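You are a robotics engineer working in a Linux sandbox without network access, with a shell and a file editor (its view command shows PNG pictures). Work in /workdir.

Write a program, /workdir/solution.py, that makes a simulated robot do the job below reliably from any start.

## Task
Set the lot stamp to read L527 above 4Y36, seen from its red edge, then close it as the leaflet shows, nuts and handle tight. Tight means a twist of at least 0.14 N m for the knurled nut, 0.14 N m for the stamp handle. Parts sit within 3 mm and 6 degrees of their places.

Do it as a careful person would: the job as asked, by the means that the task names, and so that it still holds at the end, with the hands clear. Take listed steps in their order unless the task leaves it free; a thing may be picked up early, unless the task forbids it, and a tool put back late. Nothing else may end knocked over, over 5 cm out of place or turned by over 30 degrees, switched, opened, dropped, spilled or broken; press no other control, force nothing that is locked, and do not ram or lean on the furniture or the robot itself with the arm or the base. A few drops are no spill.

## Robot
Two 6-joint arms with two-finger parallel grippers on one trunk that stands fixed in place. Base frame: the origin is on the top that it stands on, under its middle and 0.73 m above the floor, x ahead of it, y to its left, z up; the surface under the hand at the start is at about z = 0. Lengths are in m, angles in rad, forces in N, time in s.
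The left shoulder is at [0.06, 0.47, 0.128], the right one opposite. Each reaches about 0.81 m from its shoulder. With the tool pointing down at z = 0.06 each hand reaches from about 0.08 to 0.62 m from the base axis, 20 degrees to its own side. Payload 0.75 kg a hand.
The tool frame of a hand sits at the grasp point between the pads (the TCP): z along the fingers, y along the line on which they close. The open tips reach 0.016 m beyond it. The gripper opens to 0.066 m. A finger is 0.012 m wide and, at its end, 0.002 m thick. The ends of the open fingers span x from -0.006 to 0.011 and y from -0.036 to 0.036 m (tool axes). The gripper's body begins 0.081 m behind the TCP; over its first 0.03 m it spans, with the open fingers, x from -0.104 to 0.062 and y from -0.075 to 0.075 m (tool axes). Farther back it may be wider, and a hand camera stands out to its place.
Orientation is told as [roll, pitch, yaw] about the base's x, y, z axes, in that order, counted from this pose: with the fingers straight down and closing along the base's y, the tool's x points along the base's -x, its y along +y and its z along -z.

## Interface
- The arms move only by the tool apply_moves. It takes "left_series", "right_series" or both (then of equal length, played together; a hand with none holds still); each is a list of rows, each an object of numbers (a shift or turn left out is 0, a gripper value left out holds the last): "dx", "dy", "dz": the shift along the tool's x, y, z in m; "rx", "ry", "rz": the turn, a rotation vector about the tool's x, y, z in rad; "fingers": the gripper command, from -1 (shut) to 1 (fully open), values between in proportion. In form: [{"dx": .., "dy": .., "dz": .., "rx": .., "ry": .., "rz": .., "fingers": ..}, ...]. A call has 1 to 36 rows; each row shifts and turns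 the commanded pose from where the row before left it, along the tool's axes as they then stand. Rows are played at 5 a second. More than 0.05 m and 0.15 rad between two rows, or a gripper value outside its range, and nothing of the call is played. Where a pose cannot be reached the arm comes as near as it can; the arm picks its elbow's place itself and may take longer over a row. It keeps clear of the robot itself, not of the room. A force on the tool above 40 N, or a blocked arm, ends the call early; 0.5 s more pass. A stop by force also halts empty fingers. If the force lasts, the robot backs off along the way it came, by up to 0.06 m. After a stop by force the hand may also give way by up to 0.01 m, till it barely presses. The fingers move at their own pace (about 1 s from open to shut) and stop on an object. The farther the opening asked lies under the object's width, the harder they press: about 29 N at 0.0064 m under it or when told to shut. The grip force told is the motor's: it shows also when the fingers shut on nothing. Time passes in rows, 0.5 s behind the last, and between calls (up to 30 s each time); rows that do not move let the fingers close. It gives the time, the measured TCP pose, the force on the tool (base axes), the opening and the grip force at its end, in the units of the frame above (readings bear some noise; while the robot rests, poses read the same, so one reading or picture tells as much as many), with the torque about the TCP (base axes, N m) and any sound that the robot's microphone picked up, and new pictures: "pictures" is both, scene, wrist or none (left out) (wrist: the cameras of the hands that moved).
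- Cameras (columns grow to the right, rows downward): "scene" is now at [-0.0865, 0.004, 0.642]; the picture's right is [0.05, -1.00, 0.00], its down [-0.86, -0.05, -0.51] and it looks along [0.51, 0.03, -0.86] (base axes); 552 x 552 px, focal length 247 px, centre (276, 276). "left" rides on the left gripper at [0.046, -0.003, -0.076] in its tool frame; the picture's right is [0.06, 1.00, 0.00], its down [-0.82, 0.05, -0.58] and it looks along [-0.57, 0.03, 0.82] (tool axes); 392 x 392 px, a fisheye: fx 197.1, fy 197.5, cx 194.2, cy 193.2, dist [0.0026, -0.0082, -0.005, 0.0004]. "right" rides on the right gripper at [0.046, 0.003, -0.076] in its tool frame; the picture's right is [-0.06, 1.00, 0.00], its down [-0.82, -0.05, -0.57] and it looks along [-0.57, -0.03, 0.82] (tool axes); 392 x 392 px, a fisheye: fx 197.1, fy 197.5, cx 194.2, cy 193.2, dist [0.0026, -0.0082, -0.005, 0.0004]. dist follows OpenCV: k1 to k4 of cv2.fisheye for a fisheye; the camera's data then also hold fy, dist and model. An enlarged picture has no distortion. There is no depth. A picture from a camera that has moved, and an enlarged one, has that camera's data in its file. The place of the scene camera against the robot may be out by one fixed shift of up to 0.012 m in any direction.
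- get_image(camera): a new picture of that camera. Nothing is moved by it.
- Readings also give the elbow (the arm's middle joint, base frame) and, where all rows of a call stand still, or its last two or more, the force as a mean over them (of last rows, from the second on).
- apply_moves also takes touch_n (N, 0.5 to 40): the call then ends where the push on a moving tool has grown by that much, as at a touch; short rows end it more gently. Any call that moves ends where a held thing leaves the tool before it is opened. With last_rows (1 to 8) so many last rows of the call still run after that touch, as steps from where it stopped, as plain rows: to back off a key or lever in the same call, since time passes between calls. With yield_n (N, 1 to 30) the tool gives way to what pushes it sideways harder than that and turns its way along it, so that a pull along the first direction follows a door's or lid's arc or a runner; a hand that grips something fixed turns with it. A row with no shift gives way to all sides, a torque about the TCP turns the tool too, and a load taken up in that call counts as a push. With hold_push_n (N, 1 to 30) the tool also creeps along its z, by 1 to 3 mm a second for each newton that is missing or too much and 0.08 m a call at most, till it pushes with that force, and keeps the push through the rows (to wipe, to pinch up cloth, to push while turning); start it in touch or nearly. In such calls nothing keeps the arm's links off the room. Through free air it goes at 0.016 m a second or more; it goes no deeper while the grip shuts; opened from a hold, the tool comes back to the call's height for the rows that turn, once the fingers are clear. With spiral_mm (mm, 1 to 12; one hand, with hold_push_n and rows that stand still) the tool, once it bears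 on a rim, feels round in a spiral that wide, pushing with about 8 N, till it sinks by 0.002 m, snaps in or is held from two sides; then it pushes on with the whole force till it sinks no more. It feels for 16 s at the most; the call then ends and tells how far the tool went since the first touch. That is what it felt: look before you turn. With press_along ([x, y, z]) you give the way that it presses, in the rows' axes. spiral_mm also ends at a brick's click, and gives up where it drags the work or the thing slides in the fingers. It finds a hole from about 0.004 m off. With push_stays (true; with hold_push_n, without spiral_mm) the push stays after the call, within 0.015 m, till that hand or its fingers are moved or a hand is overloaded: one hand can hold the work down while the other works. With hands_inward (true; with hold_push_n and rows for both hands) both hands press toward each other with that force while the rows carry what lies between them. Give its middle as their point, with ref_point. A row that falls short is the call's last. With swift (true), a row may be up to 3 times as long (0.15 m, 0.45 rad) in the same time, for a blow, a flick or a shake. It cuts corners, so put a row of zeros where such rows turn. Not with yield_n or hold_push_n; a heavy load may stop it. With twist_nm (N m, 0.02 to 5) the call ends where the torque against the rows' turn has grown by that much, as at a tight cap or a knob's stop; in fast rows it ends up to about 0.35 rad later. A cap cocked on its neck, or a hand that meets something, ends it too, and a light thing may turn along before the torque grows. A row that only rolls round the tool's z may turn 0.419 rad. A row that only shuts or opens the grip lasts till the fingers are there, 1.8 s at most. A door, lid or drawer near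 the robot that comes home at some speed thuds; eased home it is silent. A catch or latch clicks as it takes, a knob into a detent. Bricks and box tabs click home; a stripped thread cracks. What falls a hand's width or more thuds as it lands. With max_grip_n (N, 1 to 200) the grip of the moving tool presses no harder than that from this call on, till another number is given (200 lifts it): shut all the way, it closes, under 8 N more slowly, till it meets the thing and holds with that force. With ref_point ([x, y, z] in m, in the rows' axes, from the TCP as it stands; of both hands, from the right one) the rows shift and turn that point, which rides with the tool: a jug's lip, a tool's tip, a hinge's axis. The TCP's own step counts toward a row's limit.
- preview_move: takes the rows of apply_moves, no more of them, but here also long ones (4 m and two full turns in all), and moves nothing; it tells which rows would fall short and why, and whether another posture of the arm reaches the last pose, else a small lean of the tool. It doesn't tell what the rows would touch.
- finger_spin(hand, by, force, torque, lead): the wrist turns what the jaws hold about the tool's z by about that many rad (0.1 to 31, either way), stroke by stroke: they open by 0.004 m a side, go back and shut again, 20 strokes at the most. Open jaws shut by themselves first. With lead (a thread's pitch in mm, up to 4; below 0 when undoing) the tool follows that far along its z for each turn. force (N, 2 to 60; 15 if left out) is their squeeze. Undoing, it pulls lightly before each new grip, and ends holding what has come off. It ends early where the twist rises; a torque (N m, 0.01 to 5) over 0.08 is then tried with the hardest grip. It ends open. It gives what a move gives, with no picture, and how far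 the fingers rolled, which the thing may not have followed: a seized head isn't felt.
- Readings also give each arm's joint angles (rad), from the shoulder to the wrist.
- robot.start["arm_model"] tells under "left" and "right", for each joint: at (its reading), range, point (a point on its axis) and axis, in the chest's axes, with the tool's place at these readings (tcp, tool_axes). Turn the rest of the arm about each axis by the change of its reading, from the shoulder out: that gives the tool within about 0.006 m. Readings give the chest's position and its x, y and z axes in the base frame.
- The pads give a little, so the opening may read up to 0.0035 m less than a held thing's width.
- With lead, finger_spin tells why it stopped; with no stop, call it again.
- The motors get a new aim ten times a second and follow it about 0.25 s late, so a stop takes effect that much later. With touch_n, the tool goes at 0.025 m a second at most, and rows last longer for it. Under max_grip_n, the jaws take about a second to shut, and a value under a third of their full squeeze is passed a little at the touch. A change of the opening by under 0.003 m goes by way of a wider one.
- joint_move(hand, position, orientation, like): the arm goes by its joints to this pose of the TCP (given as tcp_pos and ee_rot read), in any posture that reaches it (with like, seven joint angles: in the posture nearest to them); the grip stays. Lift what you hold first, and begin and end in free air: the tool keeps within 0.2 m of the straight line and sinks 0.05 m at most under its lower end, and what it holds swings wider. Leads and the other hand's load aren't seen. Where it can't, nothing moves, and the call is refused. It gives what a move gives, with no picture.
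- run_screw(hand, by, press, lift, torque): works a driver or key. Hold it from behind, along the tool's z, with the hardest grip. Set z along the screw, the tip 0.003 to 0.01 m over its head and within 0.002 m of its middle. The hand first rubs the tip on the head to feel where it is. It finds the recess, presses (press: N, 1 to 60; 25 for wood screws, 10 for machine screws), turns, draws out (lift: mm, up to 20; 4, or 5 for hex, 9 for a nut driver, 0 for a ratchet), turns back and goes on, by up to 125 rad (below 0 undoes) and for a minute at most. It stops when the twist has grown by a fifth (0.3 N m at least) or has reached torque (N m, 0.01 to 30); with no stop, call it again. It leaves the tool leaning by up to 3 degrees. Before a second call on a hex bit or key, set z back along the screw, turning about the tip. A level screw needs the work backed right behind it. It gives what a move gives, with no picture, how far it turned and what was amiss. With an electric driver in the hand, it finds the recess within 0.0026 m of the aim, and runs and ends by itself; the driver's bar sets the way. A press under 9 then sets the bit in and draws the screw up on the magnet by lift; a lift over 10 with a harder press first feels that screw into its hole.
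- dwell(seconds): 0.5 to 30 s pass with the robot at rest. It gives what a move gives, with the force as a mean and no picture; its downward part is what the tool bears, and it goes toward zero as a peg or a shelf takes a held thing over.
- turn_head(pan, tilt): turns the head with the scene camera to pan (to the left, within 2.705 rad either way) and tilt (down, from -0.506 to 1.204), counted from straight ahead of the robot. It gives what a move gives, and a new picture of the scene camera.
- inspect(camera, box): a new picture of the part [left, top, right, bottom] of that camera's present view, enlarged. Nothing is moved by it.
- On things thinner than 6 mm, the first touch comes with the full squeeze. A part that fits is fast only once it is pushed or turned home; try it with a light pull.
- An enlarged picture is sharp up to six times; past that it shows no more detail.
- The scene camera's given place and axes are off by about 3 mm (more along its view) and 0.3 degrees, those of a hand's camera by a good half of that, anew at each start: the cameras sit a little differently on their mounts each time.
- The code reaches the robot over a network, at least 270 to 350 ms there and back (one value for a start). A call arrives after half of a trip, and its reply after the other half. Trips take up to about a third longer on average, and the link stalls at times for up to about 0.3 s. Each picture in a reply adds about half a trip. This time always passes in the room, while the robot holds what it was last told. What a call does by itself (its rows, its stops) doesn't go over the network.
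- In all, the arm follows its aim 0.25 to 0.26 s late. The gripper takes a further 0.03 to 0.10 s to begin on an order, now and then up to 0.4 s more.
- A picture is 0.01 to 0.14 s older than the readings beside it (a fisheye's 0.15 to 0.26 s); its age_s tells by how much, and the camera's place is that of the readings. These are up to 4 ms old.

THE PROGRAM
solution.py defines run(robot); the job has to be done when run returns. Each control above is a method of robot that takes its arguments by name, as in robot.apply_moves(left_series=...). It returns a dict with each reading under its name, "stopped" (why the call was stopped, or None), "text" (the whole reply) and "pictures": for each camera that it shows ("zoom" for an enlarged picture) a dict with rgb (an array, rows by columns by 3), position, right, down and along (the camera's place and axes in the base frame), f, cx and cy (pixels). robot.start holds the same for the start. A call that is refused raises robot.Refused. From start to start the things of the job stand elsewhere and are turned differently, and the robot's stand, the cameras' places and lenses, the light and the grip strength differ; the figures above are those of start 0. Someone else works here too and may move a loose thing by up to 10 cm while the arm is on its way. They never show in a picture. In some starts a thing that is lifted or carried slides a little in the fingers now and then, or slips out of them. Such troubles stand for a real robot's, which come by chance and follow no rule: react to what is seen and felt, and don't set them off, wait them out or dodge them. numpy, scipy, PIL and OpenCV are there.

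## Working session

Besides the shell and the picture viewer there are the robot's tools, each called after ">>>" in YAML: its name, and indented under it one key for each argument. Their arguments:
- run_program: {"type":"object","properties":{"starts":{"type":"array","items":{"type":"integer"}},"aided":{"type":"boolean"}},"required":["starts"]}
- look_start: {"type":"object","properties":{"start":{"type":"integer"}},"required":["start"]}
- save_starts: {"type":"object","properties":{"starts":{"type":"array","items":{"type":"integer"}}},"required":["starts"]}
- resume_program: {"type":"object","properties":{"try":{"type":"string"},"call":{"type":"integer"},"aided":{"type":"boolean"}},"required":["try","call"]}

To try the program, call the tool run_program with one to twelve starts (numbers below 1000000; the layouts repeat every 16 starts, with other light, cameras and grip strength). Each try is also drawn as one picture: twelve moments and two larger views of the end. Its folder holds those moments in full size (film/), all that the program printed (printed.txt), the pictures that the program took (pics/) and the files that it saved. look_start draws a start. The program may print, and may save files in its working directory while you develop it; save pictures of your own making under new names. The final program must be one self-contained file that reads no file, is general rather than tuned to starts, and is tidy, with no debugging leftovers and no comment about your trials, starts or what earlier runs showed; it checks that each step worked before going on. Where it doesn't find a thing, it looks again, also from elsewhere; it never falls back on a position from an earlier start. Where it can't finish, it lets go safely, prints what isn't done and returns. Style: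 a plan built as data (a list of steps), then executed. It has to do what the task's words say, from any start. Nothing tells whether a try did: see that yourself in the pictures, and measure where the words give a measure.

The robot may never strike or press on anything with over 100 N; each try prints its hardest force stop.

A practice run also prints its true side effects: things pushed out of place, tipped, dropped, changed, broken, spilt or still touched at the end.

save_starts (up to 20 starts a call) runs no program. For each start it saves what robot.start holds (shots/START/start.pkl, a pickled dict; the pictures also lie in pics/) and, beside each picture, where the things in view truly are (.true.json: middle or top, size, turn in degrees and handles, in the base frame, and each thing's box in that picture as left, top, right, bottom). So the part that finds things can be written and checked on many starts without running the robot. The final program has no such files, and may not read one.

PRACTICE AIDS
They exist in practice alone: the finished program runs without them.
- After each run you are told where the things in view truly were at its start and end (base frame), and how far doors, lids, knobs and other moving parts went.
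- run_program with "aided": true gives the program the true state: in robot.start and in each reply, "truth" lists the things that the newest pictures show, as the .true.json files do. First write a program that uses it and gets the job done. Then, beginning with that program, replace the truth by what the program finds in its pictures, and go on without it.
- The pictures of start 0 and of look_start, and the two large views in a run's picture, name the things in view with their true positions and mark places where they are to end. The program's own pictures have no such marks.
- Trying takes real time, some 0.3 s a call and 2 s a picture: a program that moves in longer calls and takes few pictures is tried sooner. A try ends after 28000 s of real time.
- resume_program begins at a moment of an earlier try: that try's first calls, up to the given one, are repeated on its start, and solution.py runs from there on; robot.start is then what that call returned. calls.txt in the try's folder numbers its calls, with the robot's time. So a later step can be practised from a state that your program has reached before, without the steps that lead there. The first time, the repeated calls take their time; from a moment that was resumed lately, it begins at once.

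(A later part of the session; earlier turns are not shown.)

```bash
cd /workdir && cat src/g_hand.py
```

```text
# ---------------------------------------------------------------- what one hand can do

PARKING = [(0.22, 0.55, 0.3), (0.02, 0.72, 0.32)]
SEARCH_PATTERN = [[(0, 0), (0, 0)], [(0, 0), (0.7, 0), (-0.7, 0)], [(0, 0), (0, 0.7), (0, -0.7)],
                  [(0.8, 0.8), (-0.8, -0.8), (0.8, -0.8), (-0.8, 0.8)], [(1.5, 0), (-1.5, 0), (0, 1.5), (0, -1.5)]]


class Hand(Arm):
    """An arm that knows the bench and what it holds; grip is the held thing's pose in the tool's axes."""

    def __init__(self, robot, name, bench):
        super().__init__(robot, name)
        self.bench = bench
        self.held, self.grip = None, None
        self.idle_twists = [0.03]
        bench.robot_parts.append((ARM_BASE, pose(self.links.shoulder * [1, 1, 0])))

    # -- getting about

    @staticmethod
    @functools.lru_cache(None)
    def hull(opening_mm):
        """Points on the hand, and the room that each of them should be left."""
        heights = [16, 12, 8, 4, 0, -5, -11, -18, -26, -34, -42, -56, -68]
        points = np.concatenate(Fingers(opening_mm * MM).skin(heights) + [PALM.points])
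        return points, np.interp(points[:, 2], [-0.08, 0.016], [4 * MM, 1 * MM])

    def room_at(self, T, opening, skip=(), load=False):
        points, wanted = self.hull(round(opening / MM))
        if load and self.held:
            skin = carry(self.grip, self.held.kind.skin)
            points, wanted = np.r_[points, skin], np.r_[wanted, np.zeros(len(skin))]
        points = carry(T, points)
        return np.min(np.minimum(self.bench.room(points, (self.held, *skip)), points[:, 2]) - wanted)

    def lifted(self, T, floor):
        """T raised till the hand and its load are above a floor, and drawn in till it is in reach."""
        points = self.hull(round(self.opening / MM))[0]
        if self.held:
            points = np.r_[points, carry(self.grip, self.held.kind.skin)]
        T = raised(T, max(0, floor - carry(T, points)[:, 2].min()))
        inward = rot(self.bearing(carry(T, self.links.wrist)) * Z) @ -X
        return pose(inward * 1.2 * max(0, 0.008 - self.links.slack(T))) @ T

    def arc(self, start, end, draw_in=0, ahead=0):
        """Poses that swing round the shoulder, bent in or ahead midway, with the wrist's joints turning evenly."""
        q0, q1 = self.links.rough(start), self.links.rough(end)
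        polar = np.array([[norm((T[:3, 3] - self.links.shoulder)[:2]), self.bearing(T[:3, 3]), T[2, 3]]
                          for T in (start, end)])
        turn = np.abs(q1 - q0)
        length = norm(gap(end, start)[:3]) + draw_in + 2 * ahead
        count = int(max(length / 0.025, (turn[0] + turn[3:].max()) / 0.12)) + 2
        poses = []
        for share in np.interp(np.arange(1, count + 1), [0, 1, count - 1, count], [0, 0.4 / count, 1 - 0.4 / count, 1]):
            radius, bearing, z = polar[0] + share * (polar[1] - polar[0])
            bend = np.sin(np.pi * share) ** 0.5
            radius -= min(draw_in, max(0, radius - 0.25)) * bend
            position = self.links.shoulder * [1, 1, 0] + radius * rot(bearing * Z) @ X + z * Z + ahead * bend * X
            poses.append(pose(position, self.links.forward(q0 + share * (q1 - q0))[:3, :3]))
        return poses

    def ways_to(self, target):
        start = self.tool
        if norm(gap(target, start)[:2]) < 0.03 and np.abs(self.joints_for(target) - self.q).max() < 0.7:
            yield self.line(target)
        under = np.array([T[:3, 3] for T in self.arc(start, target)])
        for extra, bend in itertools.product((0.015, 0.05, 0.12), [(0, 0), (0.08, 0), (0, 0.04), (0.18, 0), (0, 0.1)]):
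            floor = self.bench.height_near(under, [self.held]) + extra
            up, over = self.lifted(start, floor), self.lifted(target, floor)
            across = [self.lifted(T, floor) for T in self.arc(up, over, *bend)]
            yield self.line(up, 0.02) + across + self.line(target, start=over)

    def travel(self, target, opening=None):
        """Go to a pose over whatever stands between."""
        widest = max(self.opening, opening or 0)
        wanted = min([8 * MM] + [self.room_at(T, widest, load=True) - MM for T in (self.tool, target)])
        for poses in self.ways_to(target):
            if all(self.reaches(T, 0.1) and self.room_at(T, widest, load=True) > wanted for T in poses[2:]):
                return self.follow(poses, opening=opening, rest=2)
        raise Setback(f"the {self.name} hand found no free way")

    def park(self, place=PARKING[0]):
        position = np.array(place) * [1, np.sign(self.links.shoulder[1]), 1]
        if norm(self.tool[:3, 3] - position) > 0.04:
            self.travel(pointing(position, 0))

    # -- looking

    def viewpoint(self, point, distance, yaws=(0, 50, -50, 100, -100, 150, -150), lean=(0, 0, 0), floor=0):
        """The first free pose for looking down at a point; yaws and lean count from the arm's bearing."""
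        bearing = self.bearing(point)
        for out, yaw in itertools.product((0, 10, 20, 30, -15, 40), yaws):
            T = self.viewing(point, distance, bearing + yaw * DEG, rot(bearing * Z) @ (lean - out * DEG * Y))
            T = self.lifted(T, floor) if self.links.slack(T) > -0.02 else T
            if self.reaches(T, 0.5) and self.room_at(T, FULL_OPENING) > 0.02:
                return T
        return None

    def hover(self, thing):
        T = self.viewpoint(thing.middle, 0.15 + 0.7 * thing.shape.high.max())
        if T is None:
            raise Setback(f"the {self.name} hand cannot get over the {thing}")
        self.travel(T, opening=0.05)

    def look_round(self, shape, T, reach):
        points = carry(T, shape.points[::5])
        return self.look(np.concatenate([points + reach * way for way in (X, -X, Y, -Y)]))

    def hiding(self, thing):
        if self.held:
            self.held.pose = self.tool @ self.grip
        return self.bench.bodies_near(thing.middle, [thing])

    def scout(self, thing):
        """Go over a loose thing, and tell afresh how it rests and which sign it bears."""
        self.hover(thing)
        view = self.look_round(thing.shape, thing.pose, 0.022)
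        floor = carry(thing.pose, thing.kind.skin)[:, 2].min()
        spread = at_rest(4, 4 if thing.kind is PLATES else 1)
        seen, sureness = None, GOOD_MATCH[thing.shape]
        for z in floor + np.array([0, -7, 7, -14]) * MM:
            if z > -4 * MM and sureness % 1 < 1.7 * GOOD_MATCH[thing.shape]:
                found = recognise(view, thing.kind, view.project(thing.middle), z, 0.018, spread, self.hiding(thing))
                seen, sureness = max((seen, sureness), found, key=lambda entry: entry[1])
        if seen is None:
            raise Setback(f"the {thing} is not where it was")
        thing.pose, thing.sign, thing.scouted = seen.pose, seen.sign, True

    def examine(self, thing, reach, turn, spread):
        """Measure a thing at rest that should be within reach and turn of where it was last seen."""
        view = self.look_round(thing.shape, thing.pose, reach)
        step = 1.5 * MM / norm(thing.shape.high - thing.shape.middle)
        count = 0 if thing.kind.round and tilt_of(thing.pose) < 0.3 else int(turn / step)
        guesses = [pose(thing.middle, rot(k * step * Z)) @ pose(-thing.middle) @ thing.pose
                   for k in sorted(range(-count, count + 1), key=abs)]
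        fit = measure(view, thing.shape, guesses, reach, spread, self.hiding(thing))
        if fit.match < GOOD_MATCH[thing.shape] or fit.count < 30:
            raise Setback(f"the {thing} is not where it was")
        thing.place(fit.pose)
        return view

    def examine_stamp(self):
        bench = self.bench
        bench.move_stamp(bench.frame, flat(bench.frame.pose[:3, 3] * [1, 1, 0], yaw_of(bench.frame.pose)))
        self.examine(bench.cover, 0.01, 4 * DEG, at_rest(0.6, 0.15))
        bench.move_stamp(bench.cover, bench.cover.pose)

    def examine_held(self):
        """Measure how the held thing sits in the fingers, in which it may have slid."""
        self.check_hold()
        shape = self.held.shape
        view = self.look_round(shape, self.tool @ self.grip, 5 * MM)
        spread = spread_in(self.tool, (2, 0.5, 1.5), (1.5, 3, 1.5))
        slides = [pose(PAD + drop * MM * Z, rot(lean * DEG * Y)) @ pose(-PAD) @ self.grip
                  for lean in (0, -8, 8, -18, 18) for drop in (0, 5)]
        fit = measure(view, shape, [self.tool @ grip for grip in slides], 6 * MM, spread)
        steady = refine(view, shape, fit.pose, spread, prior=self.tool @ self.grip)
        if fit.match < 0.8 * GOOD_MATCH[shape]:
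            raise Setback(f"the {self.held} sits badly in the fingers")
        self.grip = inv(self.tool) @ (steady if steady.match > fit.match - 0.04 else fit).pose

    # -- taking and leaving

    def holds(self):
        if self.held and self.opening < self.held.kind.span(self.grip) - 9 * MM:
            self.held = None
        return self.held is not None

    def check_hold(self):
        thing = self.held
        if not self.holds():
            raise Setback(f"the {thing} has left the fingers")

    def pick(self, thing, grip, side_room):
        """Take a thing so that it has the given pose in the tool's axes, and lift it clear."""
        span = thing.kind.span(grip)
        over = inv(grip) @ pose((carry(grip, thing.shape.points)[:, 2].min().clip(-0.015) - 0.026) * Z)
        self.travel(self.lifted(thing.pose @ over @ pose(-0.012 * Z), 0), opening=span + 2 * side_room)
        for reach, turn in (0.012, 12 * DEG), (0.004, 0):
            self.examine(thing, reach, turn, at_rest(3, 2 if thing.kind is PLATES else 0.5))
            self.go(thing.pose @ over, rest=2)
        self.settle(thing.pose @ over, within=0.2 * side_room, tries=2)
        target = thing.pose @ inv(grip)
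        self.go(target, step=0.008)
        self.settle(target, within=0.8 * MM)
        if norm(gap(target, self.tool)[:3]) > 4 * MM:
            raise Setback(f"the fingers did not get round the {thing}")
        self.set_fingers(0)
        if not -5 * MM < self.opening - span < 2.5 * MM:
            raise Setback(f"the fingers did not close squarely on the {thing}")
        self.held, self.grip = thing, inv(self.tool) @ thing.pose
        self.grip[1, 3] -= carry(self.grip, thing.kind.hold)[1]
        self.friction.forget(0.005)
        self.rise(0.02)

    def rise(self, height):
        self.go(self.lifted(raised(self.tool, height), 0), step=0.008)
        self.renew_command()

    def let_go(self):
        """Ease any push, open a little and draw back along the fingers."""
        if self.held:
            self.held.place(self.tool @ self.grip)
        self.drive([self.q])
        self.held = None
        self.set_fingers(self.opening + 0.012)
        self.go(self.lifted(self.tool @ pose(-0.035 * Z), 0), step=0.008, rest=2)
        self.renew_command()

    def set_down(self, T, look=True):
        self.travel(self.lifted(raised(T, 0.025) @ inv(self.grip), 0))
        if look:
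            self.examine_held()
        self.go(raised(T, 0.007) @ inv(self.grip), step=0.008)
        self.go(raised(T, -0.003) @ inv(self.grip), step=0.003, free=False)
        self.check_hold()
        thing = self.held
        self.let_go()
        thing.place(T)
        thing.scouted = thing.kind is not TYPES or thing.sign is not None

    # -- fitting a held part into the stamp

    def sight(self, place):
        """Look past the held part at the stamp, and give the part's pose at its place."""
        def seat():
            return min(place.poses(self.bench.frame), key=lambda T: norm(gap(T, self.tool @ self.grip)[3:]))

        self.examine_held()
        self.examine_stamp()
        if place.kind is NUTS:
            fit = measure(self.look_round(STUD, seat(), 0.008), STUD, [seat()], 1.5 * MM,
                          spread_in(np.eye(3), (0.6, 0.6, 0.1), (0.1, 0.1, 0.1)), [(NUT, self.held.pose)])
            if fit.match > GOOD_MATCH[STUD]:
                return fit.pose
        return seat()

    def lowering(self, z):
        """The posture in which the shoulder alone has brought the held part's foot to some height."""
        foot = (self.tool @ self.grip)[:3, 3]
        return self.q + np.eye(6)[1] * (z - foot[2]) / self.links.jacobian(self.q, foot)[2, 1]

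    def aim(self, mouth):
        """Hold the part just over a pose, so that lowering it from the shoulder takes it there."""
        over = raised(mouth, 3.5 * MM) @ inv(self.grip)
        self.go(over, step=0.008)
        self.settle(over, within=1.2 * MM, tries=2)
        for _ in range(8):
            landing = self.links.forward(self.lowering(mouth[2, 3]) + self.offsets) @ self.grip
            miss = gap(mouth, landing)
            miss[5] *= not self.held.kind.round
            if norm(miss[:2]) < 0.3 * MM and abs(miss[5]) * self.held.shape.high[0] < 0.25 * MM:
                break
            self.trim(landing[:3, 3], 0.8 * miss)

    def push_home(self, seat):
        """Lower the part for as long as it gives way; tells whether it went all the way in."""
        def height():
            return (self.tool @ self.grip)[2, 3] - seat[2, 3]

        kind = self.held.kind
        self.drive(np.linspace(self.q, self.lowering(seat[2, 3] + kind.lead_in - 5 * MM), 5)[1:], free=False)
        before = kind.lead_in
        while kind.thread + 1 * MM < height() < before - 1.5 * MM:
            before = height()
            self.go(raised(seat, max(before - 8 * MM, kind.thread - 3 * MM)) @ inv(self.grip), step=0.003, free=False)
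        if height() < kind.thread + 2.5 * MM:
            self.examine_held()
        return height() < kind.thread + 3 * MM

    def insert(self, place, seat):
        kind = place.kind
        for offsets in SEARCH_PATTERN:
            aside = 1.5 * (carry(self.grip, kind.skin)[:, 0].max() - PAD[0])
            over = raised(seat, kind.lead_in + 0.018 + aside / 2) @ inv(self.grip)
            self.travel(self.lifted(pose(-aside * unit(over[:3, 0] * [1, 1, 0])) @ over, 0))
            seat = self.sight(place)
            if not self.reaches(seat @ inv(self.grip), 0.3):
                raise Setback(f"the place of the {self.held} is out of reach")
            self.go(raised(seat, kind.lead_in + 0.01) @ inv(self.grip))
            for offset in offsets:
                self.aim(seat @ pose(np.r_[np.array(offset) * MM, kind.lead_in]))
                if self.push_home(seat):
                    return self.let_go()
                self.go(raised(self.tool, seat[2, 3] + kind.lead_in + 4 * MM - (self.tool @ self.grip)[2, 3]))
        raise Setback(f"the {self.held} does not go in")

    def sits(self, thing, place):
        """Look whether a part is in its place, and bears the right sign the right way round."""
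        self.examine_stamp()
        seat = min(place.poses(self.bench.frame), key=lambda T: norm(gap(T, thing.pose)[3:]))
        seat = raised(seat, thing.thread_left)
        view = self.look_round(thing.shape, seat, 0.006)
        fit = measure(view, thing.shape, [seat, raised(seat, 0.008)], 0.005, at_rest(3, 1), self.hiding(thing))
        miss = gap(fit.pose, seat)
        if thing.kind is TYPES:
            score, sign, upright = read_sign(view, fit.pose)
            if score < LEGIBLE or sign != place.sign or norm(gap(upright, seat)[3:]) > 6 * DEG:
                return False
        return fit.match > GOOD_MATCH[thing.shape] and norm(miss[:2]) < 3 * MM and miss[2] < 4 * MM

    # -- turning the nuts and the handle

    @property
    def roll(self):
        """How far the hand is turned clockwise from the arm's bearing."""
        return wrap(self.bearing(carry(self.tool, PAD)) - yaw_of(self.tool[:3, :3] @ DOWN))

    def upright(self, thing, roll, press=0):
        """The tool's pose round a threaded part, at some roll of the wrist."""
        point = carry(thing.pose, thing.kind.hold) - press * Z
        return pointing(point, self.bearing(point) - roll) @ pose(-PAD)

    def rolls(self, thing):
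        """The longest run of wrist rolls through which this hand can turn a part."""
        rolls = np.linspace(-2.6, 2.6, 41)
        poses = [self.upright(thing, roll) for roll in rolls]
        low = [other for other in self.bench.stamp if other is thing or other.kind is not HANDLES]
        runs, count = ndimage.label([self.reaches(T, 0.1) and self.room_at(T, 0.05, low) > 4 * MM for T in poses])
        return max((rolls[runs == i + 1] for i in range(count)), key=len, default=[])

    def reach_round(self, thing, roll):
        """Bring the open fingers from elsewhere to both sides of a threaded part."""
        self.travel(self.lifted(self.upright(thing, roll, -0.04), 0), opening=thing.kind.width[0] + 0.014)
        self.track(thing, 0.012)
        self.go(self.upright(thing, roll), step=0.008, rest=2)

    def track(self, thing, reach):
        """Measure how high a threaded part stands, and whether the stamp has crept under it."""
        before = thing.pose
        self.examine(thing, reach, 0, at_rest(3, 0.1))
        shift = gap(thing.pose, before)[:3]
        thing.seat = raised(thing.seat, shift[2])
        self.bench.move_stamp(thing, pose(shift) @ before)

    def regrip(self, thing, roll):
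        if self.opening < thing.kind.width[0] + 0.005:
            self.drive([self.q])
            self.set_fingers(thing.kind.width[0] + 0.014)
            self.follow([self.upright(thing, back) for back in np.r_[np.arange(self.roll, roll, -0.14), roll]], rest=2)
        self.track(thing, 0.005)
        self.settle(self.upright(thing, roll), within=0.6 * MM)
        self.set_fingers(0)
        if abs(self.opening - thing.kind.width[0]) > 5 * MM:
            raise Setback(f"the fingers did not close on the {thing}")

    def stroke(self, thing, rolls, press, **options):
        """Turn a gripped part through some rolls; tells whether it ran freely."""
        start = self.roll
        try:
            self.follow([self.upright(thing, roll, press) for roll in rolls], free=False, **options)
            return True
        except Snug:
            return False
        finally:
            sunk = (self.roll - start) * thing.kind.pitch
            thing.thread_left -= sunk
            thing.pose, thing.seat = raised(thing.pose, -sunk), raised(thing.seat, -sunk)

    def run_down(self, thing, place, short):
        """Turn a part, stroke by stroke, till it is snug or that far short of its seat."""
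        kind, rolls = thing.kind, self.rolls(thing)
        self.reach_round(thing, rolls[0])
        for _ in range(int(2.5 * kind.thread / kind.pitch / np.ptp(rolls))):
            self.regrip(thing, rolls[0])
            seen = thing.seat[2, 3] - place.position[2] * MM
            thing.thread_left = min(kind.thread, max(thing.thread_left, seen - 2.5 * MM))
            end = min(rolls[-1], rolls[0] + (thing.thread_left - short) / kind.pitch)
            if self.stroke(thing, np.r_[rolls[rolls < end], end], 2.5 * MM, rest=2, twist_nm=0.08):
                self.idle_twists.append(self.twist)
                if end < rolls[-1]:
                    return self.let_go()
            elif thing.thread_left < 2 * MM:
                return self.let_go()
            else:
                self.stroke(thing, rolls[rolls < self.roll + 0.13][::-1], 2.5 * MM)
        raise Setback(f"the {thing} does not run down")

    def tighten(self, thing, twist):
        """Turn a part on by small steps till the wrist twice feels that much more twist than in free turns."""
        rolls = self.rolls(thing)
        first = max(rolls[0], min(0, rolls[-1] - 2))
        self.reach_round(thing, first)
        for _ in range(5):
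            self.regrip(thing, first)
            felt = [twist]
            while self.roll < rolls[-1] and len(felt) < 50:
                self.stroke(thing, [self.roll + np.interp(felt[-1], [0.03, twist], [0.2, 0.05])], 3 * MM, rest=4)
                felt.append(self.twist - max(0.03, np.median(self.idle_twists)))
                if min(felt[-2:]) > twist:
                    return self.let_go()
        raise Setback(f"the {thing} does not get tight")
```

```bash
cd /workdir && cat src/h_route.py src/i_job.py; cat dev/tracew.py dev/logw.py dev/lib.py dev/ed.py dev/mkstate.py dev/fits.py
```

```text
# ---------------------------------------------------------------- choosing hands and grips

Leg = collections.namedtuple("Leg", "cost hand grip side_room target fitting", defaults=[None] * 5)
MOST_LEAN, MOST_SLANT = 61 * DEG, 16 * DEG          # of the hand: anywhere, and while it fits a part
SIDE_ROOMS = [(8, 6, 0, 0), (6, 3, 0, 0.4), (4, 1, 0, 1.5), (3, 0, -1.5, 4)]  # opening, spare, least room; cost


class Router:
    """Finds how to take a thing to its place, if need be by way of a free spot on the bench."""

    def __init__(self, hands, thing, whim=0.0, seed=0):
        self.hands, self.thing, self.kind, self.bench = hands, thing, thing.kind, hands[0].bench
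        self.whims = whim * np.random.default_rng(seed).random(len(self.kind.grips))
        self.known = {}

    def strain(self, hand, T, grip):
        """How awkward it is for a hand to hold the thing at a pose, and how far the fingers can open there."""
        tool, span = T @ inv(grip), self.kind.span(grip)
        key = hand.name, span, (tool.round(4) + 0).tobytes()
            self.known[key] = np.inf, 0
            backed = [hand.lifted(tool @ pose(-back * Z), 0) for back in (0.02, 0.05)]
            if all(hand.reaches(near, 0.4) for near in backed + [tool, raised(tool, 0.02)]):
                for side, spare, least, cost in SIDE_ROOMS:
                    if all(hand.room_at(near, span + 2 * (side + spare) * MM, [self.thing]) > least * MM
                           for near in [tool] + backed) and hand.room_at(tool, span, [self.thing]) > least * MM:
                        stretch = np.interp(hand.links.slack(tool), [0.004, 0.015, 0.04], [4, 0.7, 0])
                        self.known[key] = cost + stretch + 0.15 * abs(hand.links.rough(tool)[5]), side * MM
                        break

    def leg(self, start, ends, fitting=False):
        """The best single move from one pose to any of some others."""
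        kind, best = self.kind, Leg(np.inf)
        for end in ends:
            ups = np.stack([kind.grips[:, :3, :3] @ T[2, :3] for T in (start, end)])
            leans = np.arccos(-ups[..., 2].clip(-1, 1))
            usable = np.all((leans < MOST_LEAN) & (np.abs(ups[..., 1]) < 0.5), axis=0)
            costs = np.sum((leans / 0.45) ** 2, axis=0) + self.whims
            if fitting:
                usable &= (leans[1] < MOST_SLANT) & (kind.span(kind.grips) == kind.width.max())
                costs += 4 * leans[1] + 25 * np.abs(kind.grips[:, 0, 0]) * (kind.shape.high[0] - kind.shape.high[1])
            for i in sorted(np.flatnonzero(usable), key=costs.__getitem__):
                for hand in self.hands:
                    cost = costs[i]
                    for T in (end, start) if fitting else (start, end):
                        cost += self.strain(hand, T, kind.grips[i])[0] if cost < best.cost else 0
                    if cost < best.cost:
                        best = Leg(cost, hand, kind.grips[i], self.strain(hand, start, kind.grips[i])[1], end, fitting)
        return best

    def spots(self):
        """Free points of the bench top, the roomiest and handiest first."""
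        points = np.array([(x, y, 0.004) for x in np.arange(0.1, 0.5, 0.015) for y in np.arange(-0.36, 0.37, 0.015)])
        room = self.bench.room(points, [self.thing], most=0.05 + self.kind.shape.high[0])
        worth = np.where(room > 0.022 + self.kind.shape.high[1], room - 0.1 * norm(points - 0.26 * X), -np.inf)
        for _ in range(12):
            best = points[worth.argmax()]
            if worth.max() > -np.inf:
                yield best * [1, 1, 0]
            worth[norm(points - best) < 0.055] = -np.inf

    def lays(self, spot, rests):
        """The poses in which the thing can be left at a spot."""
        for rest, yaw in itertools.product(rests, ANY_WAY):
            T = flat(spot, yaw * DEG) @ pose(-carry(rest, self.kind.shape.middle) * [1, 1, 0]) @ rest
            if self.bench.room(carry(T, self.kind.skin), [self.thing]).min() > 0.012:
                yield T

    def first_leg(self, goals):
        """The first move on the best way to any of the goals; with none, the best move to a free spot."""
        best = self.leg(self.thing.pose, goals, fitting=True)
        rests = [rest for rest, _ in self.kind.rests]
        for lying, least in (False, 3), (True, 60):
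            for rank, spot in enumerate(self.spots() if best.cost > least else ()):
                onward = list(self.lays(spot, rests[:1])) if lying else goals
                for T in self.lays(spot, rests[1:3] if lying else rests[:1]):
                    leg = self.leg(self.thing.pose, [T])
                    cost = least + 0.15 * rank + leg.cost
                    if cost < best.cost:
                        cost += min(self.leg(T, onward, fitting=onward is goals).cost, 25 + 20 * abs(spot[1]))
                        best = leg._replace(cost=cost) if cost < best.cost else best
                if rank > 2 and best.cost < least + 22:
                    break
        if best.hand is None:
            raise Setback(f"no hand can take the {self.thing}")
        return best

    def unloading(self, hand):
        """Where a hand can put down the thing that it holds."""
        rests = [rest for rest, _ in self.kind.rests]
        for spot in self.spots():
            choices = [(self.strain(hand, T, hand.grip)[0] + tilt_of(T), T) for T in self.lays(spot, rests)
                       if tilt_of(T @ inv(hand.grip)) > np.pi - MOST_LEAN]
            cost, T = min(choices, key=lambda choice: choice[0], default=(np.inf, None))
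            if cost < np.inf:
                return T
        raise Setback(f"there is no room to put down the {self.thing}")


# ---------------------------------------------------------------- the job

VIEWPOINTS = [(0.24, 0, 0, 0), (0.19, 70, 0, 0), (0.22, 140, 20, 40), (0.23, 30, 25, -70),  # distance, yaw,
              (0.26, 0, 30, 0), (0.23, -30, 25, 70), (0.22, -140, 20, -40), (0.19, -70, 0, 0)]  # lean, its side


class Job:
    """The steps of the plan. Each raises Setback unless it has seen or felt that it worked."""

    def __init__(self, robot):
        self.robot, self.bench = robot, Bench()
        self.hands = [Hand(robot, name, self.bench) for name in ("left", "right")]
        self.out = None                            # the hand that is over the bench
        self.head_error = np.zeros(3)              # where the hands find things, less where the head sees them
        self.fitted = {}
        self.attempt = 0

    def bring_out(self, hand):
        if self.out not in (None, hand):
            self.out.park()
        self.out = hand
        return hand

    def hands_near(self, thing):
        return sorted(self.hands, key=lambda hand: abs(norm(thing.middle - hand.links.shoulder) - 0.2))

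    def hand_over(self, thing):
        """A hand that can look at a thing, if possible the one that is out."""
        handy = self.out and norm(thing.middle - self.out.links.shoulder) < 0.55
        return self.out if handy else self.bring_out(self.hands_near(thing)[0])

    def free_hand(self):
        """Put down whatever is in the fingers, or let go of it where it is."""
        hand = self.out
        if hand is None:
            return
        hand.send([], rest=5)
        if hand.holds():
            hand.rise(0.03)
            hand.set_down(Router([hand], hand.held).unloading(hand), look=False)
        else:
            hand.let_go()

    def recover(self):
        self.free_hand()
        self.look_over()

    # -- getting ready

    def raise_hands(self):
        for hand in self.hands:
            hand.renew_command()
            hand.go(hand.lifted(hand.tool, 0.28))

    def look_over(self):
        """Find everything on the bench anew, with both arms out of the way."""
        for hand in self.hands:
            hand.park(PARKING[self.attempt // 2 % 2])
        self.out, bench, stamp = None, self.bench, self.bench.stamp
        survey = Survey(overhead(self.robot), [hand.links.shoulder for hand in self.hands], self.head_error)
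        cover, bench.things = bench.cover, []
        bench.fixtures, bench.boards = survey.fixtures(), survey.boards()
        seen = survey.parts(PLATES, bench) if cover is not bench.frame else survey.frame(bench, stamp)
        bench.things = stamp or seen[:1]
        if not bench.things:
            raise Setback("the frame is not to be seen")
        if not stamp:
            bench.frame, bench.frame.seat = seen[0], np.eye(4)
        elif seen:
            poses = [seen[0].pose @ flat([0, 0, 0], turn) for turn in cover.kind.turns]
            T = min(poses, key=lambda T: norm(gap(T, cover.pose)[3:]))
            middle = survey.view.ground(survey.view.project(T[:3, 3]), cover.seat[2, 3])
            bench.move_stamp(cover, flat(middle, yaw_of(T)))
        for kind in (PLATES, HANDLES, NUTS, TYPES):
            bench.things += survey.parts(kind, bench) if kind is not bench.cover.kind else []

    def calibrate(self, rank):
        """Look at the frame from several sides to learn how far an arm's readings are out."""
        frame = self.bench.frame
        hand = self.bring_out(self.hands_near(frame)[rank])
        prior, sightings, fingers_seen = frame.pose, [], False
        hand.offsets, hand.mount = np.zeros(6), hand.seen_mount
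        for distance, yaw, lean, side in VIEWPOINTS:
            T = hand.viewpoint(frame.middle, distance, [yaw], lean * DEG * rot(side * DEG * Z) @ -Y, floor=0.085)
            if T is None:
                continue
            hand.travel(T, opening=FULL_OPENING)
            fingers_seen = fingers_seen or hand.find_fingers()
            reach, turn = (0.045, 9) if len(sightings) < 2 else (0.012, 3)
            view = hand.look_round(FRAME, frame.pose, reach / 2)
            guesses = [frame.pose @ flat([0, 0, 0], a * DEG) for a in sorted(range(-turn, turn + 1, 3), key=abs)]
            fit = measure(view, FRAME, guesses, reach, [0.02] * 3 + [0.1] * 3, hand.hiding(frame))
            if fit.match > 0.5 and fit.count > 150:
                sightings.append((hand.q, view.camera, fit))
                frame.pose, misfit = hand.calibrate(sightings, prior, np.array([3 - rank, 3 - rank, 0.5, 1, 1, 5]) * MM)
                if misfit > 2.5:
                    raise Setback("the frame has moved")
        if len(sightings) < 4:
            raise Setback(f"the {hand.name} hand's camera did not find the frame")
        if rank == 0:
            self.head_error = gap(frame.pose, prior)[:3] * [1, 1, 0]
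            self.bench.shift(self.head_error)

    # -- fitting the parts

    def choose(self, place):
        """The loose part for a place; failing that, one whose sign does not show."""
        spot = place.poses(self.bench.frame)[0][:3, 3]
        things = [thing for thing in self.bench.loose if thing.kind is place.kind and thing.sign in (place.sign, None)]
        things = [thing for thing in things
                  if thing.sign == place.sign or not thing.scouted or tilt_of(thing.pose) > 30 * DEG]
        if not things:
            raise Setback(f"the {Thing(place.kind, np.eye(4), place.sign)} is not to be seen")
        return min(things, key=lambda thing: (thing.sign != place.sign, norm(thing.middle - spot)))

    def in_the_way(self, place, thing):
        points = carry(place.poses(self.bench.frame)[0], place.kind.shape.corners.mean(0) + np.r_[
            [share * (place.kind.skin - place.kind.shape.middle) for share in (0.3, 0.7, 1)]].reshape(-1, 3))
        return next((other for other in self.bench.loose if other is not thing
                     and other.shape.distance(carry(inv(other.pose), points)).min() < 3 * MM), None)

    def fit(self, place):
        """Take the right part to its place, turning it or passing it on by way of the bench where need be."""
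        for _ in range(12):
            if place in self.fitted:
                return self.fitted[place]
            wanted = self.choose(place)
            thing = self.in_the_way(place, wanted) or wanted
            goals = place.poses(self.bench.frame) if thing is wanted else []
            if not thing.scouted:
                hand = self.hand_over(thing)
                hand.scout(thing)
            else:
                leg = Router(self.hands, thing, whim=min(0.5 * self.attempt, 2), seed=self.attempt).first_leg(goals)
                hand = self.bring_out(leg.hand)
                hand.pick(thing, leg.grip, leg.side_room)
                if leg.fitting:
                    hand.insert(place, leg.target)
                else:
                    hand.set_down(leg.target)
            if goals and norm(gap(thing.pose, goals[0])[:3]) < 0.012:
                if hand.sits(thing, place):
                    seat = min(place.poses(self.bench.frame), key=lambda T: norm(gap(T, thing.pose)[3:]))
                    thing.pose = raised(seat, thing.thread_left)
                    thing.seat, self.fitted[place] = inv(self.bench.frame.pose) @ thing.pose, thing
                else:
                    hand.scout(thing)
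        raise Setback(f"the {wanted} does not get to its place")

    def check(self, places):
        for place in places:
            self.fit(place)
        hand = self.hand_over(self.bench.frame)
        hand.hover(self.bench.frame)
        for place in places:
            thing = self.fitted[place]
            if not hand.sits(thing, place):
                self.fitted.pop(place).seat = None
                raise Setback(f"the {thing} does not sit right")

    def turner(self, thing):
        hand = max(self.hands, key=lambda hand: len(hand.rolls(thing)) * (1.3 if hand is self.out else 1))
        if len(hand.rolls(thing)) < 6:
            raise Setback(f"no hand can turn the {thing}")
        return self.bring_out(hand)

    def run_down(self, place, short):
        thing = self.fit(place)
        if thing.thread_left > short + 0.02 * MM:
            self.turner(thing).run_down(thing, place, short)

    def tighten(self, place):
        thing = self.fitted[place]
        self.turner(thing).tighten(thing, TIGHT)


TIGHT = 0.14 * 1.5
TILL_SNUG = -2 * MM
LETTERING = [Place(TYPES, (x, y, 0), sign) for (x, y), sign in zip(POCKETS, "L527" "4Y36")]
BACK = Place(PLATES, (0, 0, 28))
FIRST_NUT, SECOND_NUT = (Place(NUTS, (x, y, 34)) for x, y in STUDS)
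GRIP = Place(HANDLES, (0, 0, 48))

PLAN = [
    ("raise the hands", Job.raise_hands),
    ("look over the bench", Job.look_over),
    ("calibrate the nearer arm", Job.calibrate, 0),
    ("calibrate the other arm", Job.calibrate, 1),
    *[(f"set the {place.sign}", Job.fit, place) for place in LETTERING],
    ("proofread the types", Job.check, LETTERING),
    ("put on the back plate", Job.fit, BACK),
    # One nut alone would lever the plate up, so the first stops just short of it.
    ("run down the first nut", Job.run_down, FIRST_NUT, 0.15 * MM),
    ("run down the second nut", Job.run_down, SECOND_NUT, TILL_SNUG),
    ("tighten the first nut", Job.tighten, FIRST_NUT),
    ("tighten the second nut", Job.tighten, SECOND_NUT),
    ("run down the handle", Job.run_down, GRIP, TILL_SNUG),
    ("tighten the handle", Job.tighten, GRIP),
]
ATTEMPTS = 8


def carry_out(job, title, action, *arguments):
    for job.attempt in range(ATTEMPTS):
        try:
            if job.attempt:
                job.recover()
            action(job, *arguments)
            return True
        except (Setback, job.robot.Refused) as trouble:
            print(f"Could not {title}: {trouble}.")
    return False


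def run(robot):
    job = Job(robot)
    undone = list(itertools.dropwhile(lambda step: carry_out(job, *step), PLAN))
    for tidy in [job.free_hand] * bool(undone) + [hand.park for hand in job.hands]:
        try:
            tidy()
        except (Setback, robot.Refused) as trouble:
            print(f"While clearing the hands: {trouble}.")
    print("Not done: " + "; ".join(step[0] for step in undone) if undone else "The stamp is set and closed.")


import time as _time, base64, zlib
_G=globals()
def _nm(s): return next((k for k,v in _G.items() if v is s),'?')
def things_of(r):
    tr=r.get('truth') or [];tr=tr['things'] if isinstance(tr,dict) else tr
    return [t for t in tr if 'foot_top_z' in t]
def _extra(r): return [l for l in r['text'].split('\n') if not l.startswith(('time','left_','right_','chest','head','truth','left joints','right joints'))]
def _at(): return '[%d t%.0f]'%(LOG.n,LOG.t)
_measure=measure
def measure(view,shape,guesses,reach,spread,others=(),keep=2):
    f=_measure(view,shape,guesses,reach,spread,others,keep);by=sys._getframe(1).f_code.co_name
    if len(view.rgb)<600:
        if by=='examine':by=sys._getframe(2).f_code.co_name
        print('   ',_at(),by,_nm(shape),'m%.2f n%d'%(f.match,f.count),show6(gap(f.pose,guesses[0])))
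        LOG.note(tag=_nm(shape),cam=view.camera,pose=f.pose,guesses=guesses,reach=reach,spread=spread,others=[(_nm(s),T) for s,T in others],blur=view.blur,clear=zlib.compress(np.packbits(view.clear).tobytes()),match=f.match,by=by)
    return f
def _true(thing):
    for n,k,r in LOG.log[::-1]:
        if things_of(r):
            c=[t for t in things_of(r) if thing.kind.name in t['name']];t=min(c,key=lambda t:norm(thing.middle-t['centre']),default=None)
            return 'true %s %s y%.0f t%.0f'%(t['name'][:9],(np.array(t['centre'])/MM).round(),t['yaw'],t['tilt']) if t else ''
    return ''
def _after(cls,name,text):
    old=getattr(cls,name)
    def new(s,*a,**k):
        r=old(s,*a,**k);t=text(s,r,*a)
        if t:print('  ',_at(),name,t)
        return r
    setattr(cls,name,new)
def _F(h): return 'o%.1f F%s M%.2f'%(h.opening/MM,np.array(h.reply[h.name+'_force']),h.twist)
def _th(t): return '%s %s y%.0f t%.0f'%(t,(t.middle/MM).round(),yaw_of(t.pose)/DEG,tilt_of(t.pose)/DEG)
_after(Router,'first_leg',lambda s,g,goals:'%s %s c%.1f side %d lean %d,%d %s'%(_th(s.thing),g.hand.name,g.cost,g.side_room/MM,*[180.5-tilt_of(T@inv(g.grip))/DEG for T in (s.thing.pose,g.target)],'FIT' if g.fitting else g.target[:2,3]))
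_after(Hand,'scout',lambda h,r,t:h.name+' '+_th(t)+' '+_true(t))
_after(Hand,'pick',lambda h,r,t,g,s:_F(h)+show6(gap(h.grip,g)))
_after(Hand,'aim',lambda h,r,m:show6(gap(h.links.forward(h.lowering(m[2,3])+h.offsets)@h.grip,m))+' z%.1f'%(gap(h.tool@h.grip,m)[2]/MM))
_after(Hand,'push_home',lambda h,r,G:'%s %s %s %s'%(h.held.kind.name,r,show6(gap(h.tool@h.grip,G)),_F(h)))
_after(Hand,'sits',lambda h,r,t,p:'%s %s %s'%(r,t,_true(t)))
_after(Hand,'stroke',lambda h,r,t,*a:'%s roll %.2f left %.2f z %.1f %s %s'%(r,h.roll,t.thread_left/MM,t.seat[2,3]/MM,_F(h),_true(t)))
_after(Hand,'set_down',lambda h,r,*a:'done')
_after(Arm,'take',lambda h,r,reply:' '.join(_extra(reply))[:200] if LOG.n else '')
_after(Job,'look_over',lambda j,r:'; '.join(_th(t) for t in [j.bench.frame]+j.bench.loose))
_after(Job,'calibrate',lambda j,r,*a:'%s %s %s %s %s'%(j.out.name,j.out.offsets/DEG,show6(gap(j.out.seen_mount,j.out.read_mount)),show6(gap(j.out.mount,j.out.seen_mount)),j.head_error/MM))
class _P(pickle.Pickler):
    def persistent_id(s,o):
        if o is LOG:return 'LOG'
        if isinstance(o,(Kind,Shape,Place)) or (isinstance(o,type) and _G.get(o.__name__) is o):
            return ('L',LETTERING.index(o)) if isinstance(o,Place) and o.sign else _nm(o)
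class _U(pickle.Unpickler):
    def persistent_load(s,i): return LETTERING[i[1]] if isinstance(i,tuple) else _G[i]
_carry=carry_out
def carry_out(job,title,*a):
    keep=[(h.reply,h.lens) for h in job.hands]
    for h in job.hands:h.reply=None;h.lens=dict(h.lens,rgb=[0]*392)
    b=io.BytesIO();_P(b).dump(job);LOG.note(state=base64.b64encode(zlib.compress(b.getvalue())).decode(),title=title)
    for h,k in zip(job.hands,keep):h.reply,h.lens=k
    print('==',_at(),title,'cpu %.0f'%_time.process_time());LOG.save()
    if title==_G.get('STOP'):raise KeyboardInterrupt
    return _carry(job,title,*a)
_run=run
@logged
def run(robot):
    global Job,PLAN
    if 'STATE' in _G:
        job=_U(io.BytesIO(zlib.decompress(base64.b64decode(STATE)))).load();LOG.n=CALL
        PLAN=PLAN[[s[0] for s in PLAN].index(TITLE):];real=Job
        real.__new__=lambda c,*a:job;real.__init__=lambda *a:None
    try:_run(robot)
    except KeyboardInterrupt:pass


import pickle, sys, io, traceback
class Log:
    def __init__(s,robot):
        s.r=robot;s.log=[];s.start=robot.start;s.Refused=robot.Refused;s.n=0;s.t=0
        s.add('start',{},robot.start)
    def add(s,name,kw,r):
        d={k:v for k,v in r.items() if k!='pictures'};d['n']=s.n;s.t=r.get('time',s.t)
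        d['pictures']={c:{k:v for k,v in p.items() if k!='rgb'} for c,p in (r.get('pictures') or {}).items()}
        s.log.append((name,kw,d))
    def note(s,**k): s.log.append(('note',dict(k,n=s.n),{}))
    def __getattr__(s,name):
        def f(**kw):
            s.n+=1;r=getattr(s.r,name)(**kw);s.add(name,kw,r);return r
        return f
    def save(s): pickle.dump(s.log,open('log.pkl','wb'))
np.set_printoptions(precision=2,suppress=True,linewidth=200)
def show6(v): return '[%.2f %.2f %.2f | %.2f %.2f %.2f]'%(*(v[:3]/MM),*(v[3:]/DEG))
def logged(main):
    def run(robot):
        global LOG
        LOG=Log(robot);old=sys.stdout;sys.stdout=open('out.txt','w',buffering=1)
        try: main(LOG)
        except Exception: traceback.print_exc(file=sys.stdout);old.write('CRASH '+traceback.format_exc()[-300:])
        finally: sys.stdout.close();sys.stdout=old;LOG.save()
    return run
import glob as _g
from data import *
for _f in sorted(_g.glob('/workdir/src/*.py')):
    exec(compile(open(_f).read(),_f,'exec'))
np.set_printoptions(precision=2,suppress=True,linewidth=200)
def draw(view,items,k=2,crop=None):
    im=cv2.resize(view.rgb,None,fx=k,fy=k,interpolation=cv2.INTER_CUBIC).clip(0,255).astype(np.uint8) if crop is None else None
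    o=np.zeros(2)
    if crop is not None:
        c,h=crop;o=np.rint(view.project(c)).astype(int)-h
        im=cv2.resize(cv2.getRectSubPix(view.rgb,(2*h,2*h),(float(o[0]+h-.5),float(o[1]+h-.5))),None,fx=k,fy=k,interpolation=cv2.INTER_CUBIC).clip(0,255).astype(np.uint8)
    for n,it in enumerate(items):
        col=[(0,255,0),(255,0,255),(0,255,255),(255,255,0)][n%4]
        for p in view.outline(*it)[1]:
            q=(p-o+.5)*k-.5
            cv2.circle(im,(int(q[0]*16),int(q[1]*16)),10,col,-1,cv2.LINE_AA,4)
    return im
def show6(v): return '[%6.2f %6.2f %6.2f | %5.2f %5.2f %5.2f]'%(*(v[:3]/MM),*(v[3:]/DEG))
def label(im,t):
    im=np.ascontiguousarray(im);cv2.putText(im,t,(3,14),0,.45,(255,255,0),1,cv2.LINE_AA);return im
class Fake:
    def __init__(s,L): s.start=L[0][2]
def notes(run):
    L=log(run);P=sorted(glob.glob(f'/workdir/runs/{run}/pics/*_zoom.png'),key=lambda p:int(os.path.basename(p).split('_')[0]));out=[];f=None
    P=iter(P[max(0,len(P)-sum(n=='inspect' for n,_,_ in L)):])
    for n,k,r in L:
        if n=='inspect':f=next(P,None);r['file']=f
        if n=='note':out.append(dict(k,file=f))
    return L,out
import glob
def sub(old,new,count=1):
    hits=[f for f in sorted(glob.glob('/workdir/src/*.py')) if old in open(f).read()]
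    assert len(hits)>=1,('NOT FOUND',old[:80])
    n=sum(open(f).read().count(old) for f in hits)
    assert count==0 or n==count,('COUNT',n,old[:80])
    for f in hits:
        s=open(f).read();open(f,'w').write(s.replace(old,new))
def between(a,b,new):
    hits=[f for f in sorted(glob.glob('/workdir/src/*.py')) if a in open(f).read()]
    assert len(hits)==1,(hits,a)
    s=open(hits[0]).read();assert s.count(a)==1,a
    i=s.index(a);j=s.index(b,i+len(a)) if b else len(s)
    open(hits[0],'w').write(s[:i]+new+s[j:])
from lib import *
import sys
L,N=notes(sys.argv[1]);k=[k for k in N if k.get('title','').endswith(sys.argv[2])][0]
open('/workdir/dev/state.py','w').write('STATE=%r\nTITLE=%r\nCALL=%d\n'%(k['state'],k['title'],k['n'])+('STOP=%r\n'%sys.argv[3] if len(sys.argv)>3 else ''));print('resume at call',k['n'],k['title'])
from lib import *
import sys
def view_of(k):
    v=View(pic(k['file']),k['cam'],k['blur']);v.clear=np.unpackbits(np.frombuffer(__import__('zlib').decompress(k['clear']),np.uint8) if isinstance(k['clear'],bytes) else k['clear'])[:v.clear.size].reshape(v.clear.shape);return v
def others_of(k): return [(globals()[n],T) for n,T in k['others']]
def show(k,size=300):
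    v=view_of(k);im=draw(v,[(globals()[k['tag']],k['pose'],others_of(k))],size/len(v.rgb))
    m=cv2.resize(v.clear,im.shape[:2]);im[cv2.morphologyEx(m,cv2.MORPH_GRADIENT,np.ones((2,2)))>0]=(255,0,0)
    return label(im,'%d %s %.2f'%(k['n'],k['by'],k['match']))
if __name__=='__main__':
    ims=[]
    for a in sys.argv[1:]:
        if 'start' in a:L,N=notes(a)
        else: ims+=[k for k in N if k['n']==int(a) and 'cam' in k][-1:]
    s=380 if len(ims)<=8 else 300
    grid([show(k,s) for k in ims],min(len(ims),4 if s==380 else 5))
```

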